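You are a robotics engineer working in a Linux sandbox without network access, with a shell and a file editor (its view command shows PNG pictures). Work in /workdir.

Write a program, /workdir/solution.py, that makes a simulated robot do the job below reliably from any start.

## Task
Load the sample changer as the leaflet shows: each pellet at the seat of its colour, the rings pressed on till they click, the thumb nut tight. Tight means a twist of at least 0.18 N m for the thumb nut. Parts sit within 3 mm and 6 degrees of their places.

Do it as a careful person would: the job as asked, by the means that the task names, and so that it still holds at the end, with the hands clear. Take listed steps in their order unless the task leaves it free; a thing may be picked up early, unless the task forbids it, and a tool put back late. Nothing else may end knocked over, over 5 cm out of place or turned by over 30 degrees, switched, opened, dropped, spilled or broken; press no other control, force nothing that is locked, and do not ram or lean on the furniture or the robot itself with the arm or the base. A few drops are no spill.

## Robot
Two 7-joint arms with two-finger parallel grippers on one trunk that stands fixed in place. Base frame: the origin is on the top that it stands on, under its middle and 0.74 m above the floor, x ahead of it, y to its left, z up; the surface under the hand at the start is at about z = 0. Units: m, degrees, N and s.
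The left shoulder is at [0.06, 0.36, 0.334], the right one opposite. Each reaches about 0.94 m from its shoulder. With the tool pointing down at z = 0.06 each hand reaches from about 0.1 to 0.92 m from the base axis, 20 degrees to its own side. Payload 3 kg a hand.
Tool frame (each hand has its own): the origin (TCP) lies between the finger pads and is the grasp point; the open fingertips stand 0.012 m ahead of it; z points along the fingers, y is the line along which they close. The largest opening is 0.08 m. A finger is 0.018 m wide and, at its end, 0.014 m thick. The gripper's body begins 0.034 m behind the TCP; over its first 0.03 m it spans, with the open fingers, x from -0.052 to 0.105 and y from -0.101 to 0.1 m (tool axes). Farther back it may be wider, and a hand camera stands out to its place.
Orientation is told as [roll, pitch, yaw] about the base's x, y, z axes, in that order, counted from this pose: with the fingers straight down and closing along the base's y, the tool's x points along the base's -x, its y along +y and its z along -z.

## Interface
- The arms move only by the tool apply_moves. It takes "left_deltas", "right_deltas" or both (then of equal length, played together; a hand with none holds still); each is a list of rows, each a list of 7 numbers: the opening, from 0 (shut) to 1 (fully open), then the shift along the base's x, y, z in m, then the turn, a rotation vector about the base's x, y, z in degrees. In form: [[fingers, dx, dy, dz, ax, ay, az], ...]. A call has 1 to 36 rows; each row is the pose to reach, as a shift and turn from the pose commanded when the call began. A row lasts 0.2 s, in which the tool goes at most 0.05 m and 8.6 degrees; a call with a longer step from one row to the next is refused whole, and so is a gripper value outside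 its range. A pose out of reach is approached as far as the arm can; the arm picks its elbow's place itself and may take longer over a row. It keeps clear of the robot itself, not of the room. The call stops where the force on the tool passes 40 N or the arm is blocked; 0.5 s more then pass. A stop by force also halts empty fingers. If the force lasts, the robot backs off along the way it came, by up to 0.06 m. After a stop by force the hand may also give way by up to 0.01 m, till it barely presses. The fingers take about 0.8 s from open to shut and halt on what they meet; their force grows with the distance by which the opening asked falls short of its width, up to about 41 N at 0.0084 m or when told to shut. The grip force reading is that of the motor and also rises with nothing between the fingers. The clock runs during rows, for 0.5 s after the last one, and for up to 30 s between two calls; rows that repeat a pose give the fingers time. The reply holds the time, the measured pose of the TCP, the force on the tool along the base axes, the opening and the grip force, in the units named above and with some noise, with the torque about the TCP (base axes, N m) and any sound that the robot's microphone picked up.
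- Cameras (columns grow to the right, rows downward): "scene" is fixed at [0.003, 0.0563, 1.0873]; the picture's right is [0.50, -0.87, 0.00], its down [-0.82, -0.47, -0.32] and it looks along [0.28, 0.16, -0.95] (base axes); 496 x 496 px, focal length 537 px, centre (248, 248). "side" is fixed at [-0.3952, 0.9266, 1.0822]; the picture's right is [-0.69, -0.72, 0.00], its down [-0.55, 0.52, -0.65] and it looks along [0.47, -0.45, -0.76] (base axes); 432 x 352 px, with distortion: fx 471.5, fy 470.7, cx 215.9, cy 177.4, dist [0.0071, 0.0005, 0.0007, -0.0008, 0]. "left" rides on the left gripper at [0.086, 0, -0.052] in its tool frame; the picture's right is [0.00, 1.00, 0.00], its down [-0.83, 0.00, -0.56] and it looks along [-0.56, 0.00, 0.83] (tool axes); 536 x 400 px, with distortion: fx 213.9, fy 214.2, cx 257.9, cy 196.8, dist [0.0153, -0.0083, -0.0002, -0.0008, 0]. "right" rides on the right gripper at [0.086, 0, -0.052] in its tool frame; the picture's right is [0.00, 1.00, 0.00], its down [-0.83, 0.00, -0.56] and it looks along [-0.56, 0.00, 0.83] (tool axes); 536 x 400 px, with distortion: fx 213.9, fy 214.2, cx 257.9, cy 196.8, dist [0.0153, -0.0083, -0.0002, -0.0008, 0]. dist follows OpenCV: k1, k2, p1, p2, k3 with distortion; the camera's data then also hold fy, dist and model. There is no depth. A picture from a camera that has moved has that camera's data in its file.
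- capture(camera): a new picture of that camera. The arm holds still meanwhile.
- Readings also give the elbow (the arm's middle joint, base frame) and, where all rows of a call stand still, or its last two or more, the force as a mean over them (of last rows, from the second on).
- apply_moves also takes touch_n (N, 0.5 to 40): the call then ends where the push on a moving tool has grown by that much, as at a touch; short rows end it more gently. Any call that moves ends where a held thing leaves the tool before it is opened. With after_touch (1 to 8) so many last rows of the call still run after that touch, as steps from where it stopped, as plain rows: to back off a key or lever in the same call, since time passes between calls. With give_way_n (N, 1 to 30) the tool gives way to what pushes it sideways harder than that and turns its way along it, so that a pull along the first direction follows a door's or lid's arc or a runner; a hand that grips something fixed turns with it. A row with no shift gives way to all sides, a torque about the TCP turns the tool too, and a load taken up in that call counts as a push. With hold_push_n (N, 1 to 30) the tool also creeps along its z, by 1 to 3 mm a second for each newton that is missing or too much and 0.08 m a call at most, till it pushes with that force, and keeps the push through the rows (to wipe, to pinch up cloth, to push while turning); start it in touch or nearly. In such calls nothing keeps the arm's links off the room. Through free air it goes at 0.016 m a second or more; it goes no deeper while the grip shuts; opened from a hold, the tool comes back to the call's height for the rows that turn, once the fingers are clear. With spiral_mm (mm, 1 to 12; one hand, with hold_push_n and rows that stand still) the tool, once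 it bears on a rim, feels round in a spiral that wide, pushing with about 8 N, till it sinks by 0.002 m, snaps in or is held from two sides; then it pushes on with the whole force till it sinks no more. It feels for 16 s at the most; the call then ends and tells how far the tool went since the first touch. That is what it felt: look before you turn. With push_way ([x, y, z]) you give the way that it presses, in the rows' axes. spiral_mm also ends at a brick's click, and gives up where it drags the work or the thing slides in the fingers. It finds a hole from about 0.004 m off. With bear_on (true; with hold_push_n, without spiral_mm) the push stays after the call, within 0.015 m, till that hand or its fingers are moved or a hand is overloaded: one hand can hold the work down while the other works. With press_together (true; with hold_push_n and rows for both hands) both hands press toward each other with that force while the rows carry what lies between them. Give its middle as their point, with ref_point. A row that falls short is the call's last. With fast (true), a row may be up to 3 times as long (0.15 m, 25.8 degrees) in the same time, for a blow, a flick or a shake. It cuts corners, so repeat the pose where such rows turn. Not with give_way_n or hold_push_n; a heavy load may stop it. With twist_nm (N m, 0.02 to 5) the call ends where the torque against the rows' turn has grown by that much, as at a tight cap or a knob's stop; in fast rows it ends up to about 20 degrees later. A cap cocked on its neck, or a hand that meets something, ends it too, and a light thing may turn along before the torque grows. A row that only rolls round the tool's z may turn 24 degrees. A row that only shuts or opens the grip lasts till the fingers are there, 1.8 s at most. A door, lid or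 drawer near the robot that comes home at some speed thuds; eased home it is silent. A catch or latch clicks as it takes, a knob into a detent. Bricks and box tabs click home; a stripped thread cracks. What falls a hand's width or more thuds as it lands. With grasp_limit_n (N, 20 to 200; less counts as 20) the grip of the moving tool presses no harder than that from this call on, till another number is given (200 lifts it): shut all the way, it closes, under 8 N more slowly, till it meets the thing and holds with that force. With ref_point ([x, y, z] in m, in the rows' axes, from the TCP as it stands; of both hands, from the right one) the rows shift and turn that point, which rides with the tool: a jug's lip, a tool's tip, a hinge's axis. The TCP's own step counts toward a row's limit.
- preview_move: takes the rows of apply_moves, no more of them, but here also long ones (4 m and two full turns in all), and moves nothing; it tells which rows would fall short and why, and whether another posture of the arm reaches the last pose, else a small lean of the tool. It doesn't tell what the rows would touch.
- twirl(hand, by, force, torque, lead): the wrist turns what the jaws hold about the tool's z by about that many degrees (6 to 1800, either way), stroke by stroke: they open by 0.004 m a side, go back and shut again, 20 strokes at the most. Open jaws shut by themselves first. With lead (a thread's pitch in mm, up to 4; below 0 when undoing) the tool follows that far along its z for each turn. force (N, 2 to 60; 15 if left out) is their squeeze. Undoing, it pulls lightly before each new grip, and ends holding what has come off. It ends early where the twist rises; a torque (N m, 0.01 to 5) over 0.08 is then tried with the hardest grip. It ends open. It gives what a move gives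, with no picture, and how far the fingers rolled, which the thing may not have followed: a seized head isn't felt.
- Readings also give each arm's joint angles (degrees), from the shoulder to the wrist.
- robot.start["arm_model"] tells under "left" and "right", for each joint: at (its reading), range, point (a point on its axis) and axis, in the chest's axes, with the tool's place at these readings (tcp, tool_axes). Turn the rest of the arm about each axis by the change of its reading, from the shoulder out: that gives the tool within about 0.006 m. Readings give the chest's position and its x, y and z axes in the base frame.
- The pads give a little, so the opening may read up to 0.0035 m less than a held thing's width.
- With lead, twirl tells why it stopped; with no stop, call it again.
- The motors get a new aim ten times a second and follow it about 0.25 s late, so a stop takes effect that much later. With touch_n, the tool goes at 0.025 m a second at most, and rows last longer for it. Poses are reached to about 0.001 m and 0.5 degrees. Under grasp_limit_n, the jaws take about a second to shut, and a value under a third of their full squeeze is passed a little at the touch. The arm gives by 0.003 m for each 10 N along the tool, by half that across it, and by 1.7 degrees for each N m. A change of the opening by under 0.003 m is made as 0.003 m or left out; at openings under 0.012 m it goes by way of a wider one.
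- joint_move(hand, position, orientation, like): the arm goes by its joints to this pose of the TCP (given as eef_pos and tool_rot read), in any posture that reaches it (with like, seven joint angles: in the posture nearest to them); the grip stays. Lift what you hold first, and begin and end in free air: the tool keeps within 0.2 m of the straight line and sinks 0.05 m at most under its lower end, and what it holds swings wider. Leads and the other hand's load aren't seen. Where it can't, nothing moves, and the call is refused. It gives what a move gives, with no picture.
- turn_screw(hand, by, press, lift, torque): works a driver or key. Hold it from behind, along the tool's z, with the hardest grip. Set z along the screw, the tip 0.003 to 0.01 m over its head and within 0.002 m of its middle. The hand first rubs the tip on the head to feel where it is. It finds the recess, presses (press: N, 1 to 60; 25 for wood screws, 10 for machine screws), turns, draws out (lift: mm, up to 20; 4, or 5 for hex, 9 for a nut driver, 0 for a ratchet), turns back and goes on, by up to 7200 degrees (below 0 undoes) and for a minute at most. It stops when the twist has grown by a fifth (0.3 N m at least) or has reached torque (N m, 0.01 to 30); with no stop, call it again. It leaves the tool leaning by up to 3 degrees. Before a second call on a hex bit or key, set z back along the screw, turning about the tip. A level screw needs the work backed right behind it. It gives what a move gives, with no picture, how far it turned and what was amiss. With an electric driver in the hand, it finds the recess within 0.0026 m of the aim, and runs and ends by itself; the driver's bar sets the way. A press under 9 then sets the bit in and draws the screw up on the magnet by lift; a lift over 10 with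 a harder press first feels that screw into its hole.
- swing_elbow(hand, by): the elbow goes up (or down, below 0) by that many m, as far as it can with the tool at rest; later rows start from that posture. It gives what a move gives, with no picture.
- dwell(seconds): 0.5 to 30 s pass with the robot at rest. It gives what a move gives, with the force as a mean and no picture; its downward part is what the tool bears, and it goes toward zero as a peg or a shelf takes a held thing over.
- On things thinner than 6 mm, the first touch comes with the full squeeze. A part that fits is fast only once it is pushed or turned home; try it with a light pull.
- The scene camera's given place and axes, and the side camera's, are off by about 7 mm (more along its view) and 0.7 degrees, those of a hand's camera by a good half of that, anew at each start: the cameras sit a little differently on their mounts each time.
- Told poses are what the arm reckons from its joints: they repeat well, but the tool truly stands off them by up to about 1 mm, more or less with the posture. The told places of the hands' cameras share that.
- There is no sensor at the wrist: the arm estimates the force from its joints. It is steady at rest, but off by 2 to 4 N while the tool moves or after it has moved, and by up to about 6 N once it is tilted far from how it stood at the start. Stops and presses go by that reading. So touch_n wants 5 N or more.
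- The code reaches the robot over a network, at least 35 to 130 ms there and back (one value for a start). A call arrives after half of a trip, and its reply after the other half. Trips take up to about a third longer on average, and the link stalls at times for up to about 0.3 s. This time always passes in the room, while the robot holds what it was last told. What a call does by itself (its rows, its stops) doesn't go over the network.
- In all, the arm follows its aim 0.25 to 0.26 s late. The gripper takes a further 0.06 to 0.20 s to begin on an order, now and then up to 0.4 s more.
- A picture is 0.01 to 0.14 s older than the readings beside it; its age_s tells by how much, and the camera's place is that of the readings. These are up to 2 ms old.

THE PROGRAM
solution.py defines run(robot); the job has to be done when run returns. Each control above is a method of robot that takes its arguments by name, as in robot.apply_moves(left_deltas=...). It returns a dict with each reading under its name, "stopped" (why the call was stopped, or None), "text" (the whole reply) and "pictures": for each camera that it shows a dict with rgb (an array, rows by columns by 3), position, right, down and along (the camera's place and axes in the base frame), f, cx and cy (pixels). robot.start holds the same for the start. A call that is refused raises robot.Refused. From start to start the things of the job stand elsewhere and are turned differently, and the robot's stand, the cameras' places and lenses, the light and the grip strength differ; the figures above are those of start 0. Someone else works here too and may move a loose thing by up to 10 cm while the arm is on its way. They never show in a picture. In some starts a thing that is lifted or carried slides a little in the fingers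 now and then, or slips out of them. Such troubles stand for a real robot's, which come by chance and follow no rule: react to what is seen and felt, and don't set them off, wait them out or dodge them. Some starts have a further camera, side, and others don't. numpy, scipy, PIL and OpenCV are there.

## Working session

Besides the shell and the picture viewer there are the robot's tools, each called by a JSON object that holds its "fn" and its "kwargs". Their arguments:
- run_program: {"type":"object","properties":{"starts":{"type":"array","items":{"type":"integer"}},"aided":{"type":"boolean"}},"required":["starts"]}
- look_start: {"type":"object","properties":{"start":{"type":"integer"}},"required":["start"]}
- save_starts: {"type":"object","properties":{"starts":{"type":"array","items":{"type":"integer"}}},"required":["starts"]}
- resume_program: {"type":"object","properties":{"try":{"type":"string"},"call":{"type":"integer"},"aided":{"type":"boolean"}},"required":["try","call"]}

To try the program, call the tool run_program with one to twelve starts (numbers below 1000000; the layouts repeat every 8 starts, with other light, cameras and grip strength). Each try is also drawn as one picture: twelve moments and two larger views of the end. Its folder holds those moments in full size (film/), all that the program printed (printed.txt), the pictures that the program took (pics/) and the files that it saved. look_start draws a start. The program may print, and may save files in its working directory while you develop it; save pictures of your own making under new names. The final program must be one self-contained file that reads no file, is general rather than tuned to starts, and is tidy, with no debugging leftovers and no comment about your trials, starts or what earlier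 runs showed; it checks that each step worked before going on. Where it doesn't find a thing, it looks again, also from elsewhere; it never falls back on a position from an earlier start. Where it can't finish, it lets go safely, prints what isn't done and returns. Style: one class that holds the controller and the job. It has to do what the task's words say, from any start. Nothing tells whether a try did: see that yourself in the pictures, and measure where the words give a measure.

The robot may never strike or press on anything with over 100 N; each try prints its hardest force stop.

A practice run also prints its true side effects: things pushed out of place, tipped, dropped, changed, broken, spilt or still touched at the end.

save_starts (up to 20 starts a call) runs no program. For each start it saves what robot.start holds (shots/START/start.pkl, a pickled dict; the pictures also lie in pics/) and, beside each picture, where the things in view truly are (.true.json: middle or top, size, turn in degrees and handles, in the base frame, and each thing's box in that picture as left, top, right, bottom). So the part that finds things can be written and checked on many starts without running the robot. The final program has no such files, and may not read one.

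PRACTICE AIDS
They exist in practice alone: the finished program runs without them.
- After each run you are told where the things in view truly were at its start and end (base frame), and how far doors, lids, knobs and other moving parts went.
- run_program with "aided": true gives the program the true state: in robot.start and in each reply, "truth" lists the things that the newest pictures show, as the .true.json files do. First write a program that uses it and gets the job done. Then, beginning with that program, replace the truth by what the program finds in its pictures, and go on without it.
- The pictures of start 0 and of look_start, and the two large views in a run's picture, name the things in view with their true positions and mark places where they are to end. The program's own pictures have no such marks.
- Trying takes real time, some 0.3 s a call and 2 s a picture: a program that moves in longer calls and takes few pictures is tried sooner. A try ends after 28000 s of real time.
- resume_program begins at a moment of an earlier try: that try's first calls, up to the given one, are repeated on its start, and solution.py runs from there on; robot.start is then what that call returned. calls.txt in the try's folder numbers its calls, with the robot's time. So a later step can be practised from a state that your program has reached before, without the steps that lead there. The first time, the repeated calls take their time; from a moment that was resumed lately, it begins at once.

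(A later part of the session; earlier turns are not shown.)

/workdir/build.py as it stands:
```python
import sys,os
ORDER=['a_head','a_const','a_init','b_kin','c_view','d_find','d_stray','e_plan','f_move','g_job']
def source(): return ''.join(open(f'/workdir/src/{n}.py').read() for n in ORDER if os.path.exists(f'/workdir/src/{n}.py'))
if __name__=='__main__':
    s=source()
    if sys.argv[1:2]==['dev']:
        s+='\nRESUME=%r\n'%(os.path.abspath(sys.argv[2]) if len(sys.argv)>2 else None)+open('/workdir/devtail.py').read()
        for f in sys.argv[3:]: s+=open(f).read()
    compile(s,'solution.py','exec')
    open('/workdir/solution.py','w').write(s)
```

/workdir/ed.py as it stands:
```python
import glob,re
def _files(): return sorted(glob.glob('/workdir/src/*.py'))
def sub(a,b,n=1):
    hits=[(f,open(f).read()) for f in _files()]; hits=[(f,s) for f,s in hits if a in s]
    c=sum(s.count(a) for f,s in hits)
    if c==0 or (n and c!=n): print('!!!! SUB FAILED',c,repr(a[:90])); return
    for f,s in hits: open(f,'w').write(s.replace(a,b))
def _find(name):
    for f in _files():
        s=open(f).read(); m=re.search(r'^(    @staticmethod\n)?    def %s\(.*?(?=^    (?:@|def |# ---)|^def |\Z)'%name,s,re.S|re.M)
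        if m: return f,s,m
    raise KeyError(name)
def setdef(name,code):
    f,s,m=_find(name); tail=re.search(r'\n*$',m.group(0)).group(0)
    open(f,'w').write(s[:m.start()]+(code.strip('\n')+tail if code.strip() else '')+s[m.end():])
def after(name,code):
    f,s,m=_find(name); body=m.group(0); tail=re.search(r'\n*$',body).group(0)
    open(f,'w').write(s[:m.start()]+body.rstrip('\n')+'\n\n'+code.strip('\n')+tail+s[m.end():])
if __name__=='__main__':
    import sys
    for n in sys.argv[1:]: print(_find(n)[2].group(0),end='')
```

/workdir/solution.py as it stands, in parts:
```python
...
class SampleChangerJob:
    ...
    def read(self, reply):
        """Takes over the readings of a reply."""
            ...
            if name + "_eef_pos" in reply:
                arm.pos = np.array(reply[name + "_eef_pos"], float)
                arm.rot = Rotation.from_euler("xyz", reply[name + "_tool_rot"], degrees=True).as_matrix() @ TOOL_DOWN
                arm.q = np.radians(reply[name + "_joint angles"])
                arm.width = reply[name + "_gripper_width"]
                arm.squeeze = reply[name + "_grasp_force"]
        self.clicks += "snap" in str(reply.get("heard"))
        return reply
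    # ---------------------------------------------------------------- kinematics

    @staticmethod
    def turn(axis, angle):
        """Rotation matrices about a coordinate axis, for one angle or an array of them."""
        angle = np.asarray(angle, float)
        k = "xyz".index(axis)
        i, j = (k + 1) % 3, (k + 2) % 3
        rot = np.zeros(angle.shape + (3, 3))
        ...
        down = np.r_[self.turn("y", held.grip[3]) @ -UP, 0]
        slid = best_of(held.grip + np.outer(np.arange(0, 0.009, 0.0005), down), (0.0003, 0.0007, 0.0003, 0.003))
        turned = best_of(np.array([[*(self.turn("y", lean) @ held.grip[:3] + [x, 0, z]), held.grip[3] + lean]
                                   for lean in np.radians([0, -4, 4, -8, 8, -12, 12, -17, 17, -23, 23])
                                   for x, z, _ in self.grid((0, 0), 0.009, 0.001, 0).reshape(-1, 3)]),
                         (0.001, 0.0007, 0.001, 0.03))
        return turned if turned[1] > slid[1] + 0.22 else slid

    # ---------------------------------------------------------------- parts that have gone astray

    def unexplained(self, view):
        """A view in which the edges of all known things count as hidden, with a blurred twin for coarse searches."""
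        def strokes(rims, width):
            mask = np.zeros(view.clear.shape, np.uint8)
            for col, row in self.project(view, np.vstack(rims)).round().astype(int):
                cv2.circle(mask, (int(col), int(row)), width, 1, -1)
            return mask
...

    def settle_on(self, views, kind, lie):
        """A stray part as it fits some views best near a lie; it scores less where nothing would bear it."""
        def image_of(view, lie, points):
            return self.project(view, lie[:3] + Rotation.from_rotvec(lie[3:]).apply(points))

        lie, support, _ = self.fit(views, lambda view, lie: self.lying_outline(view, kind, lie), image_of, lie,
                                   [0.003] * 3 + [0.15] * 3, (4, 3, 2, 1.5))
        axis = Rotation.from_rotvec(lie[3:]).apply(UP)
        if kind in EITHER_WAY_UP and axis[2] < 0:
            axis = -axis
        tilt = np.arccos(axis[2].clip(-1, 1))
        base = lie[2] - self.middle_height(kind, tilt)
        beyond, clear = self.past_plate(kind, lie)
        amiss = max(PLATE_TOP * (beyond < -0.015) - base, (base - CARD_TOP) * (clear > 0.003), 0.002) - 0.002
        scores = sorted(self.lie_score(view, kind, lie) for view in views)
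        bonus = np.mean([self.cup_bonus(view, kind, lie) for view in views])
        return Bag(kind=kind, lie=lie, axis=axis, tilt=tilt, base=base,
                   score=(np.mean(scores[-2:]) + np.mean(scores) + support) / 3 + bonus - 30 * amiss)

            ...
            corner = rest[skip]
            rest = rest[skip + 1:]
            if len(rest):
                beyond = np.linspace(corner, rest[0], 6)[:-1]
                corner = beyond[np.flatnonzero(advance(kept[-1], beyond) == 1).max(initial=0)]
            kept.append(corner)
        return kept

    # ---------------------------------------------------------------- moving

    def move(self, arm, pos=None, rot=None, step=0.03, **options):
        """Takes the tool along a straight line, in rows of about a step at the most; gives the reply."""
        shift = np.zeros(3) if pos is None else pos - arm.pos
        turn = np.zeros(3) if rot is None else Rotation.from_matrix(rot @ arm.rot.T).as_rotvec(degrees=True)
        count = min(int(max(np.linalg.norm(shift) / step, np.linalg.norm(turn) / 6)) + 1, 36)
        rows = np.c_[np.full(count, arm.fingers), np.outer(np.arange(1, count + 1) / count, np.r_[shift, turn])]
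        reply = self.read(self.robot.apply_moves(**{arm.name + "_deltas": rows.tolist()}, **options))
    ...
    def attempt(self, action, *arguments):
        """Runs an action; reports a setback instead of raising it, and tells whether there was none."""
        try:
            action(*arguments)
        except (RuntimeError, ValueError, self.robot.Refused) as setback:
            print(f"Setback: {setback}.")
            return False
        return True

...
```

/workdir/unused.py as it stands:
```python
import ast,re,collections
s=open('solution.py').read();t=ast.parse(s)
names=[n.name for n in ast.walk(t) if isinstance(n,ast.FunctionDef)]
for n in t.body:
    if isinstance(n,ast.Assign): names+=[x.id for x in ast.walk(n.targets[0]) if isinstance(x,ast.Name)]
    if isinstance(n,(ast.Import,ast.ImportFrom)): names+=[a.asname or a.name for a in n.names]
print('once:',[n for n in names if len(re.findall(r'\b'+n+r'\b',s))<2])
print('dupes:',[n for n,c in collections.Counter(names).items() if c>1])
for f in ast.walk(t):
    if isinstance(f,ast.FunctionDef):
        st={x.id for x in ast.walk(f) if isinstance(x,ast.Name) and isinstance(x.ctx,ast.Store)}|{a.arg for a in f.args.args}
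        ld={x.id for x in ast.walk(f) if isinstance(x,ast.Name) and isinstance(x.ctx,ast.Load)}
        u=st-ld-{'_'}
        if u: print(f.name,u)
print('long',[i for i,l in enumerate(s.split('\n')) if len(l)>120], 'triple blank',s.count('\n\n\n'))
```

```bash
cd /workdir && grep -n -B14 -A16 "^! place the ring didn't" runs/039_start313/log.txt | grep -v fit_ | cut -c1-215; echo; grep twirl runs/038_start310/log.txt | cut -c1-250; grep -v '^   #' runs/039_start323/log.txt | grep -E '^(!|> (make_room|slide|rescue|set_as|recover|review|search|look_else))' | cut -c1-120 | uniq -c
```

```text
506-   #346 t598 r2.2 joint r dq[ 2  0 -3  0  0  0  0]  -> [ 448.1 -354.3  153.3] [ 7.  -4.1 -9.9] F[-1.8 -1.8  0.6] w0.0419  
507-   #347 t600 r1.8 joint r dq[ 2  2 -2  0 -3 -1  2]  -> [ 416.9 -282.4  172.9] [  6.4  -3.9 -14.5] F[-1.2 -1.1  2.8] w0.0419  
508-   #348 t602 r2.5 joint r dq[ 0  3 -1  0 -2 -3  1]  -> [ 360.8 -268.3  104.7] [  0.2   0.1 -21.9] F[-0.5 -0.9  3. ] w0.0407  
509- = measure_grip (view350, {kind=ring colour=black grip=[ 0.0009 -0.     -0.0163  0.    ] width=0.042 site=4 tries=1 stray=None}) -> ([ 0.001  -0.     -0.0165  0.0006], 0.7645) cpu0.1
511-   #351 t605 r2.4 apply r n1 g0.00 d[ -1.5  -0.6 -22.9] {'touch_n': 8} -> [ 359.6 -269.6   82. ] [ -0.1  -0.3 -21.9] F[-0.9 -0.6  0.7] w0.0405  
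512-   #352 t607 r2.2 apply r n5 g0.00 d[ -0.2   0.5 -12.2] {'touch_n': 8} -> [ 359.  -269.3   69.7] [ -0.1  -0.3 -21.8] F[-1.4 -1.5  0.5] w0.0405  
513-   #353 t609 r3.2 apply r n12 g0.00 d[  0.    0.  -13.7] {'touch_n': 8} -> [ 359.4 -269.4   65.9] [ -0.1  -0.3 -21.9] F[-1.8 -1.3  1.3] w0.0405 STOP stopped in row 6 (right hand): the force on the tool changed b
514-   #354 t614 r11.7 apply r n1 g0.00 d[0. 0. 0.] {'hold_push_n': 10, 'spiral_mm': 3, 'push_way': [0, 0, -1]} -> [ 361.1 -268.5   65.9] [ -0.4   0.3 -21.9] F[-3.4 -0.7  2.7] w0.0405 STOP stopped in row 1 (right ha
515-   #355 t616 r1.9 apply r n9 g0.00 d[ 0.   0.  -9.9] {'touch_n': 8} -> [ 361.  -268.6   65.9] [ -0.4   0.3 -21.9] F[-2.1 -0.8  1.1] w0.0405 STOP stopped in row 3 (right hand): the force on the tool changed by as
516-   #356 t622 r13.7 apply r n1 g0.00 d[0. 0. 0.] {'hold_push_n': 10, 'spiral_mm': 3, 'push_way': [0, 0, -1]} -> [ 359.9 -270.7   65.9] [  0.2   0.2 -21.6] F[-0.5  0.8  3. ] w0.0405 STOP stopped in row 1 (right ha
517-   #357 t624 r2.2 apply r n9 g0.00 d[ 0.   0.  -9.9] {'touch_n': 8} -> [ 360.  -270.6   65.9] [  0.2   0.2 -21.7] F[-0.9 -0.3  2.9] w0.0405 STOP stopped in row 3 (right hand): the force on the tool changed by as
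518-   #358 t630 r12.8 apply r n1 g0.00 d[0. 0. 0.] {'hold_push_n': 10, 'spiral_mm': 3, 'push_way': [0, 0, -1]} -> [ 360.7 -268.    65.9] [ -0.5   0.3 -21.9] F[-4.9 -4.6  4.7] w0.0405 STOP stopped in row 1 (right ha
519-   #359 t631 r1.9 apply r n4 g0.00 d[ 0.   0.  38.8]  -> [ 359.8 -267.4  104.5] [ -0.5   0.4 -21.8] F[-1.8 -2.3  0.7] w0.0405  
520:! place the ring didn't go home
521-> place (right)
522-   #360 t632 r1.1 joint r dq[ 0  4 -1  0 -3 -3  1]  -> [ 360.  -269.7  105.2] [  0.    0.1 -21.4] F[-1.8 -1.   1. ] w0.0405  
523- = measure_grip (view362, {kind=ring colour=black grip=[ 0.001  -0.     -0.0165  0.0006] width=0.042 site=4 tries=2 stray=None}) -> ([ 0.0009 -0.     -0.0212  0.0008], 0.739) cpu0.1
525-   #363 t635 r1.8 apply r n1 g0.00 d[ -0.7   0.4 -18.7] {'touch_n': 8} -> [ 359.3 -268.    86.3] [  0.3  -0.2 -21.3] F[ 0.3 -1.6  2. ] w0.0405  
526-   #364 t636 r1.7 apply r n4 g0.00 d[ -0.   -0.9 -11.8] {'touch_n': 8} -> [ 359.2 -269.7   74.8] [  0.3  -0.2 -21.3] F[ 0.8 -0.3  2.1] w0.0405  
527-   #365 t639 r4.1 apply r n12 g0.00 d[  0.    0.  -14.1] {'touch_n': 8} -> [ 359.4 -269.7   65.9] [  0.3  -0.2 -21.3] F[-0.1 -0.2  1.8] w0.0405 STOP stopped in row 10 (right hand): the force on the tool changed 
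528-   #366 t641 r3.7 apply r n14 g0.00 d[  0.   0. -20.] {'touch_n': 32} -> [ 360.2 -269.7   64.9] [  0.1  -0.2 -21.3] F[-0.5  0.1  2. ] w0.0405 STOP stopped in row 8 (right hand): the force on the tool changed by 
529-   #367 t642 r1.4 apply r n1 g0.00 d[0. 0. 2.]  -> [ 359.6 -269.5   65.6] [  0.2  -0.1 -21.4] F[ 0.5  0.9 -1.8] w0.0405  
530-   #368 t643 r1.0 apply r n1 g0.62 d[0. 0. 0.]  -> [ 359.3 -269.8   66.1] [  0.2  -0.1 -21.4] F[-0.3  0.6 -0.1] w0.0504  
531-   #369 t644 r0.7 apply r n3 g0.62 d[ 0.   0.  39.6]  -> [ 359.3 -270.   105.7] [  0.1  -0.1 -21.4] F[-2.9 -0.4 -2.9] w0.0504  
536- = inspect (view371, ring) -> [ 0.3603 -0.2695  0.0436] cpu0.0

   #774 t1334 r46.2 twirl r  {'by': 360, 'force': 15, 'torque': 0.3, 'lead': 1.25} -> [304.  244.9 103. ] [ -0.1   0.4 -25.1] F[-2.   2.  -1.8] w0.0455  {'fingers rolled': 360.0, 'strokes': 3}
   #775 t1363 r45.5 twirl r  {'by': 360, 'force': 15, 'torque': 0.3, 'lead': 1.25} -> [304.7 244.2 101.5] [  0.3   0.4 -25.2] F[-1.8  1.5 -2.5] w0.0455  {'fingers rolled': 360.0, 'strokes': 3}
   #776 t1392 r45.2 twirl r  {'by': 360, 'force': 15, 'torque': 0.3, 'lead': 1.25} -> [303.8 244.7 100.8] [  0.7   0.6 -25.5] F[-1.4  0.8 -2.2] w0.0455  {'fingers rolled': 360.0, 'strokes': 3}
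   #777 t1422 r48.4 twirl r  {'by': 360, 'force': 15, 'torque': 0.3, 'lead': 1.25} -> [304.9 244.2  99.1] [  1.    0.3 -25.2] F[-0.4  0.6 -0.2] w0.0455  {'fingers rolled': 360.0, 'strokes': 3}
   #778 t1450 r53.4 twirl r  {'by': 360, 'force': 15, 'torque': 0.3, 'lead': 1.25} -> [304.8 244.4  97. ] [  1.    0.5 -25.5] F[-1.9  0.2 -1.3] w0.0455  {'fingers rolled': 360.0, 'strokes': 3}
   #780 t1467 r29.0 twirl r  {'by': 120, 'force': 15, 'torque': 0.3, 'lead': 1.25} -> [304.9 244.4  98.5] [  0.1  -0.4 -25.3] F[-2.8  2.6 -1. ] w0.0453  {'fingers rolled': 120.0, 'strokes': 2}
   #781 t1492 r46.1 twirl r  {'by': 120, 'force': 15, 'torque': 0.3, 'lead': 1.25} -> [305.2 244.7  97.7] [ 0.  -0.4 19.1] F[-1.1  1.1 -1.8] w0.0460 STOP the twist at the wrist rose to the torque asked for {'fingers rolled': 95.0, 'strokes': 3}
   #782 t1499 r13.9 twirl r  {'by': 30, 'force': 15, 'torque': 0.3, 'lead': 1.25} -> [304.5 244.4  97.6] [  0.   -0.4 -11. ] F[ 1.2  0.4 -1.2] w0.0449  {'fingers rolled': 30.0, 'strokes': 1}
   #783 t1523 r44.1 twirl r  {'by': 120, 'force': 15, 'torque': 0.3, 'lead': 1.25} -> [303.5 243.3  97.3] [ 0.1 -0.4 49.4] F[0.3 2.4 0.1] w0.0449 STOP the twist at the wrist rose to the torque asked for {'fingers rolled': 57.0, 'strokes': 3}
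   #785 t1530 r13.9 twirl r  {'by': 30, 'force': 15, 'torque': 0.3, 'lead': 1.25} -> [304.2 244.3  97.8] [ 0.   0.  19.3] F[0.4 0.1 0.1] w0.0449  {'fingers rolled': 30.0, 'strokes': 1}
   #786 t1543 r25.0 twirl r  {'by': 120, 'force': 15, 'torque': 0.3, 'lead': 1.25} -> [305.1 244.6  97.5] [ 0.   0.  16.1] F[-0.8 -0.5 -1.9] w0.0451 STOP the twist at the wrist rose to the torque asked for {'fingers rolled': 1.0, 'strokes': 2}
   #787 t1559 r29.2 twirl r  {'by': 30, 'force': 15, 'torque': 0.3, 'lead': 1.25} -> [305.1 244.3  97.1] [  0.    0.1 -12.5] F[-0.9  0.6 -0.8] w0.0449  {'fingers rolled': 30.0, 'strokes': 2}
   #788 t1573 r30.3 twirl r  {'by': 120, 'force': 15, 'torque': 0.3, 'lead': 1.25} -> [305.2 243.6  96.6] [  0.    0.2 -47.7] F[-1.5 -1.5 -1.1] w0.0451 STOP the twist at the wrist rose to the torque asked for {'fingers rolled': 28.0, 'strokes': 2}
   #790 t1595 r31.9 twirl r  {'by': 30, 'force': 15, 'torque': 0.3, 'lead': 1.25} -> [304.3 244.3  98.2] [  0.    0.3 -12.6] F[-2.6  2.8 -0.2] w0.0458 STOP the twist at the wrist rose to the torque asked for {'fingers rolled': 18.0, 'strokes': 2}
      9 > look_elsewhere (0.33)
      1 ! take the cup isn't where it was seen
      1 > make_room ({kind=ring colour=black foot=[-0.0804  0.0519  0.    ] score=0.1872 missed=0 error=0.01203})
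      1 > set_aside (right)
      1 > make_room ({kind=nut colour=black foot=[ 0.0965 -0.0359  0.    ] score=0.02089 missed=0 error=0.00328})
      1 > set_aside (left)
```

```bash
cd /workdir && python build.py && python unused.py && wc -l solution.py && grep -nE 'open\(|pickle|import |truth|aided|print\(|RESUME' solution.py; grep -niE '(#|""").*(start [0-9]|trial|tried|earlier run|debug|todo|practice|seed)' solution.py; python - <<'EOF'
import ast,re
src=open('/workdir/solution.py').read()
t=ast.parse(src)
print([type(n).__name__+':'+n.name for n in t.body if hasattr(n,'name')])
a=src.index('# ---------------------------------------------------------------- ')
b=src.index('parts that have gone astray'); c=src.index('def settle_on'); d=src.index('- moving')
cls=[n for n in t.body if isinstance(n,ast.ClassDef)][0]
L=lambda i: src[:i].count('\n')
for f in cls.body:
    if isinstance(f,ast.FunctionDef) and (f.lineno<L(b) or L(c)+5<f.lineno<L(d)):
        print(f.name,'|',(ast.get_docstring(f) or '').replace('\n',' ')[:150])
print([l.strip() for l in src.split('\n') if l.startswith('        ') and '#' in l])
EOF
```

```text
once: ['__init__']
dupes: ['run', 'advance', 'image_of']
rolled {'self'}
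seat_centres {'self'}
holds_for {'self'}
long [] triple blank 3
2263 solution.py
5:from types import SimpleNamespace as Bag
7:import cv2
8:import numpy as np
9:from scipy.ndimage import maximum_filter
10:from scipy.optimize import least_squares, linear_sum_assignment
11:from scipy.spatial.distance import cdist
12:from scipy.spatial.transform import Rotation
2221:            print(f"Setback: {setback}.")
2256:            print("The sample changer is loaded and the thumb nut is tight.")
2259:            print(f"Giving up. Not done: {', '.join(undone + ['tightening the nut'])}.")
['ClassDef:SampleChangerJob', 'FunctionDef:run']
__init__ | 
read | Takes over the readings of a reply.
turn | Rotation matrices about a coordinate axis, for one angle or an array of them.
attitude | Tool axes with the camera looking toward yaw; a positive pitch leans it to look more steeply.
links | Rotation and shift of each link from the stretched pose, for postures q (n by 7).
tool_pose | 
postures | Postures for a pose of the tool, spaced along the swing of the elbow; the last joint may be out of range.
leeway | The least angle by which a joint can still turn.
rolled | Each posture with the last joint at angles all over its range.
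jacobian | 
follow | The postures that the least joint motion leads to while the tool is shifted in a straight line.
balls | Centres and radii of the balls that enclose an arm and its gripper, without the fingers.
white_balance | Channel gains that make grey things grey, from the two commonest tints: grey and the blue top.
camera_axes | 
make_view | A picture with its camera's pose, its edges and the pixels that the robot doesn't hide.
close_up | A hand's view for what is between its fingers, which nothing but these can hide.
pose_camera | Sets a hand camera's pose from the tool's, with a small shift and turn of the camera on its mount.
edge_field | Per pixel a complex number: twice the gradient's angle, and a length that tends to 1 on edges.
project | Pixel column and row of points; far outside the picture for those beside or behind the camera.
rays | 
sample | Interpolated values of an image at an array of pixels; zero outside.
robot_balls | Centres and radii of balls round all of the robot that can get in a camera's way.
unhidden | 1 for the pixels in which none of the balls stands in front of what may stand on the table, else 0.
finger_balls | Balls that enclose both fingers at an opening, in the tool frame.
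grid | Points of a level square; the first index runs along y, the second along x.
grain | The length on a level surface that one pixel spans at these points, along the line of sight.
table_pixels | 1 for the pixels that have the colour of the table's top, else 0.
table_seen | Per point, in how many views the table's top shows behind it, and in how many something else.
find_wall | Fits the table's top to the views; the wall stands along its far edge.
on_table | 
under_robot | 
find_leaflet | Finds the leaning sheet as the slope behind which no view shows the table, then fits its borders.
image_on_table | Pixels of the points of a thing that stands at x, y, turned by an angle.
behind_leaflet | Whether the sheet stands between the camera and the points.
nearest_edges | The strongest edge within reach of each pixel along its normal, and its contrast.  With rising, only steps from a deep colour to a pale one count.
fit | Fits a model's parameters to the edges in some views.  outline(view, parameters) gives the model's edge points and their directions in its own frame, 
circle | Points of a level circle about the origin, and their anticlockwise directions.
screened | Whether upright cylinders (x, y, radius, top) stand between an eye and the points.
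hue_and_chroma | 
hue_gaps | 
seat_centres | 
changer_columns | The stud and what the changer holds so far, as upright cylinders (x, y, radius, top).
changer_outline | The borders of the coloured seats that show, each running with the colour on its left.
image_of_changer | 
fit_changer | The changer's x, y, angle and apparent lift in one view, and the share of its outline that fits.
spot_changer | Searches a view for five coloured rings round a middle; gives pose, support and colours, or None.
calibrate | Fits the hand camera's place on its mount together with the changer's pose; gives that pose.
part_outline | The edges of a part that show from an eye, both counted from the middle of its foot.
agreement | How well the picture's edges run along outlines (last axis but one), from -1 to 1; shifts are in pixels.
in_sight | Whether a view shows points near the table's top well enough to find parts there.
chances | Per cell of the table, how likely a view is to reveal a part that stands there.
round_spots | Places at the parts' height round which the edges run in circles.
colour_round | The colours along a level circle, where the view shows it.
colour_of | The name of the colour that a part at this place has, or None if it can't be of that kind.
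colour_name | The name of the colour that some pixels have before a ground, or None if that kind doesn't come in it.
match_part | The best match for a kind of part within a few pixels of a place, or None.
camera_error | 
detect | The loose parts that a view shows standing on the table or the card.
overlap | 
take_stock | Brings the list of loose parts up to date with a view.
fit_part | The middle of an upright part's foot by its edges, and the share of its outline that fits.
locate | Like fit_part, for a part that may be some way off: of the best few matches, the one that fits best.
held_points | A held part's points as seen from the TCP, in axes that are level while the tool points down.  A grip is the middle of the part's foot in those axes, 
measure_grip | How a part sits between the fingers, and the share of its outline that fits.  A slide along the part's axis is the likely change; any other has to fit
other | 
load_balls | Balls that fill a held part, in the tool frame.
body | Centres and radii of the balls round an arm with its fingers and its load.
loose_columns | The loose parts as upright cylinders (x, y, radius, top).
columns | All that stands on the table, but for the leaflet, as upright cylinders.
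ball_gap | Per posture, the least gap between its balls and some fixed ones.
arm_gap | Per posture of the other arm's balls, the room to spare toward this arm as it stands.
padded | The radii of an arm's balls with the room that the other arm leaves round them.
gaps | Per posture, the room to spare toward the robot and the room, and the gap to the job's things.  While working, the other arm counts as out of the way 
strain | How awkward postures are: near a joint's stop, near a singular pose, or with the elbow swung far.
approaches | Postures from which the hand can come down by rise till a gripped part stands at foot.  It comes straight down, or with slant along the fingers. Gives
descents | Those of the postures from which a straight way down is free; as approaches.  As a last resort, the margins may be cut by thrift.
bad_luck | A cost for postures, and for poses of the tool, like those from which something went wrong before.
shun | 
distances | 
stations | Postures with the tool pointing down, spread over the arm's reach: to pass, to look and to wait.
passage | A function that tells, per pair of postures, what share of the straight joint move between them is free.  Near the given ends of a route, less room wi
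waypoints | Postures to grow the search trees toward: first the goals, then detours over the direct way, then any.
route | Postures to pass on straight joint moves to one of some goals, the cheapest first; or None.
branch | The postures from a node of a search tree back to its root.
shortened | A path with its corners cut.
[]
```

```bash
cd /workdir && python - <<'EOF'
from ed import *
sub('except (RuntimeError, ValueError, self.robot.Refused) as setback:','except (RuntimeError, ValueError, IndexError, self.robot.Refused) as setback:')
EOF
python build.py && python - <<'EOF'
import re
s=open('/workdir/solution.py').read()
for m in re.finditer('\n\n\n',s): print(s[:m.start()].count('\n')+1, repr(s[m.start()-50:m.end()+60]))
EOF
```

```text
113 'IGHTS = np.array([1, 1, 0.8, 0.8, 0.5, 0.5, 0.25])\n\n\nclass SampleChangerJob:\n    """Controller and job."""\n\n    d'
256 'shoulder, np.r_[ARM_BALLS[:, 4], HAND_BALLS[:, 3]]\n\n\n    # ------------------------------------------------------'
2259 'e: {\', \'.join(undone + [\'tightening the nut\'])}.")\n\n\ndef run(robot):\n    SampleChangerJob(robot).run()\n'
```

```bash
cd /workdir && python - <<'EOF'
p='/workdir/src/b_kin.py'; s=open(p).read(); open(p,'w').write(s.rstrip('\n')+'\n')
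EOF
python build.py && python unused.py && sed -n 252,260p solution.py && md5sum solution.py && cp solution.py tmp/final_v1.py
```

```text
once: ['__init__']
dupes: ['run', 'advance', 'image_of']
rolled {'self'}
seat_centres {'self'}
holds_for {'self'}
long [] triple blank 2
        rots, shifts = self.links(q)
        link = np.r_[ARM_BALLS[:, 0].astype(int), np.full(len(HAND_BALLS), 6)]
        local = np.vstack([ARM_BALLS[:, 1:4], HAND_BALLS[:, :3] + TOOL_POINT])
        centres = np.einsum("nbjk,bk->nbj", rots[:, link], local) + shifts[:, link]
        return centres * arm.mirror + arm.shoulder, np.r_[ARM_BALLS[:, 4], HAND_BALLS[:, 3]]

    # ---------------------------------------------------------------- pictures

    @staticmethod
9bf9c3848809c8783c87a9f143066757  solution.py
```

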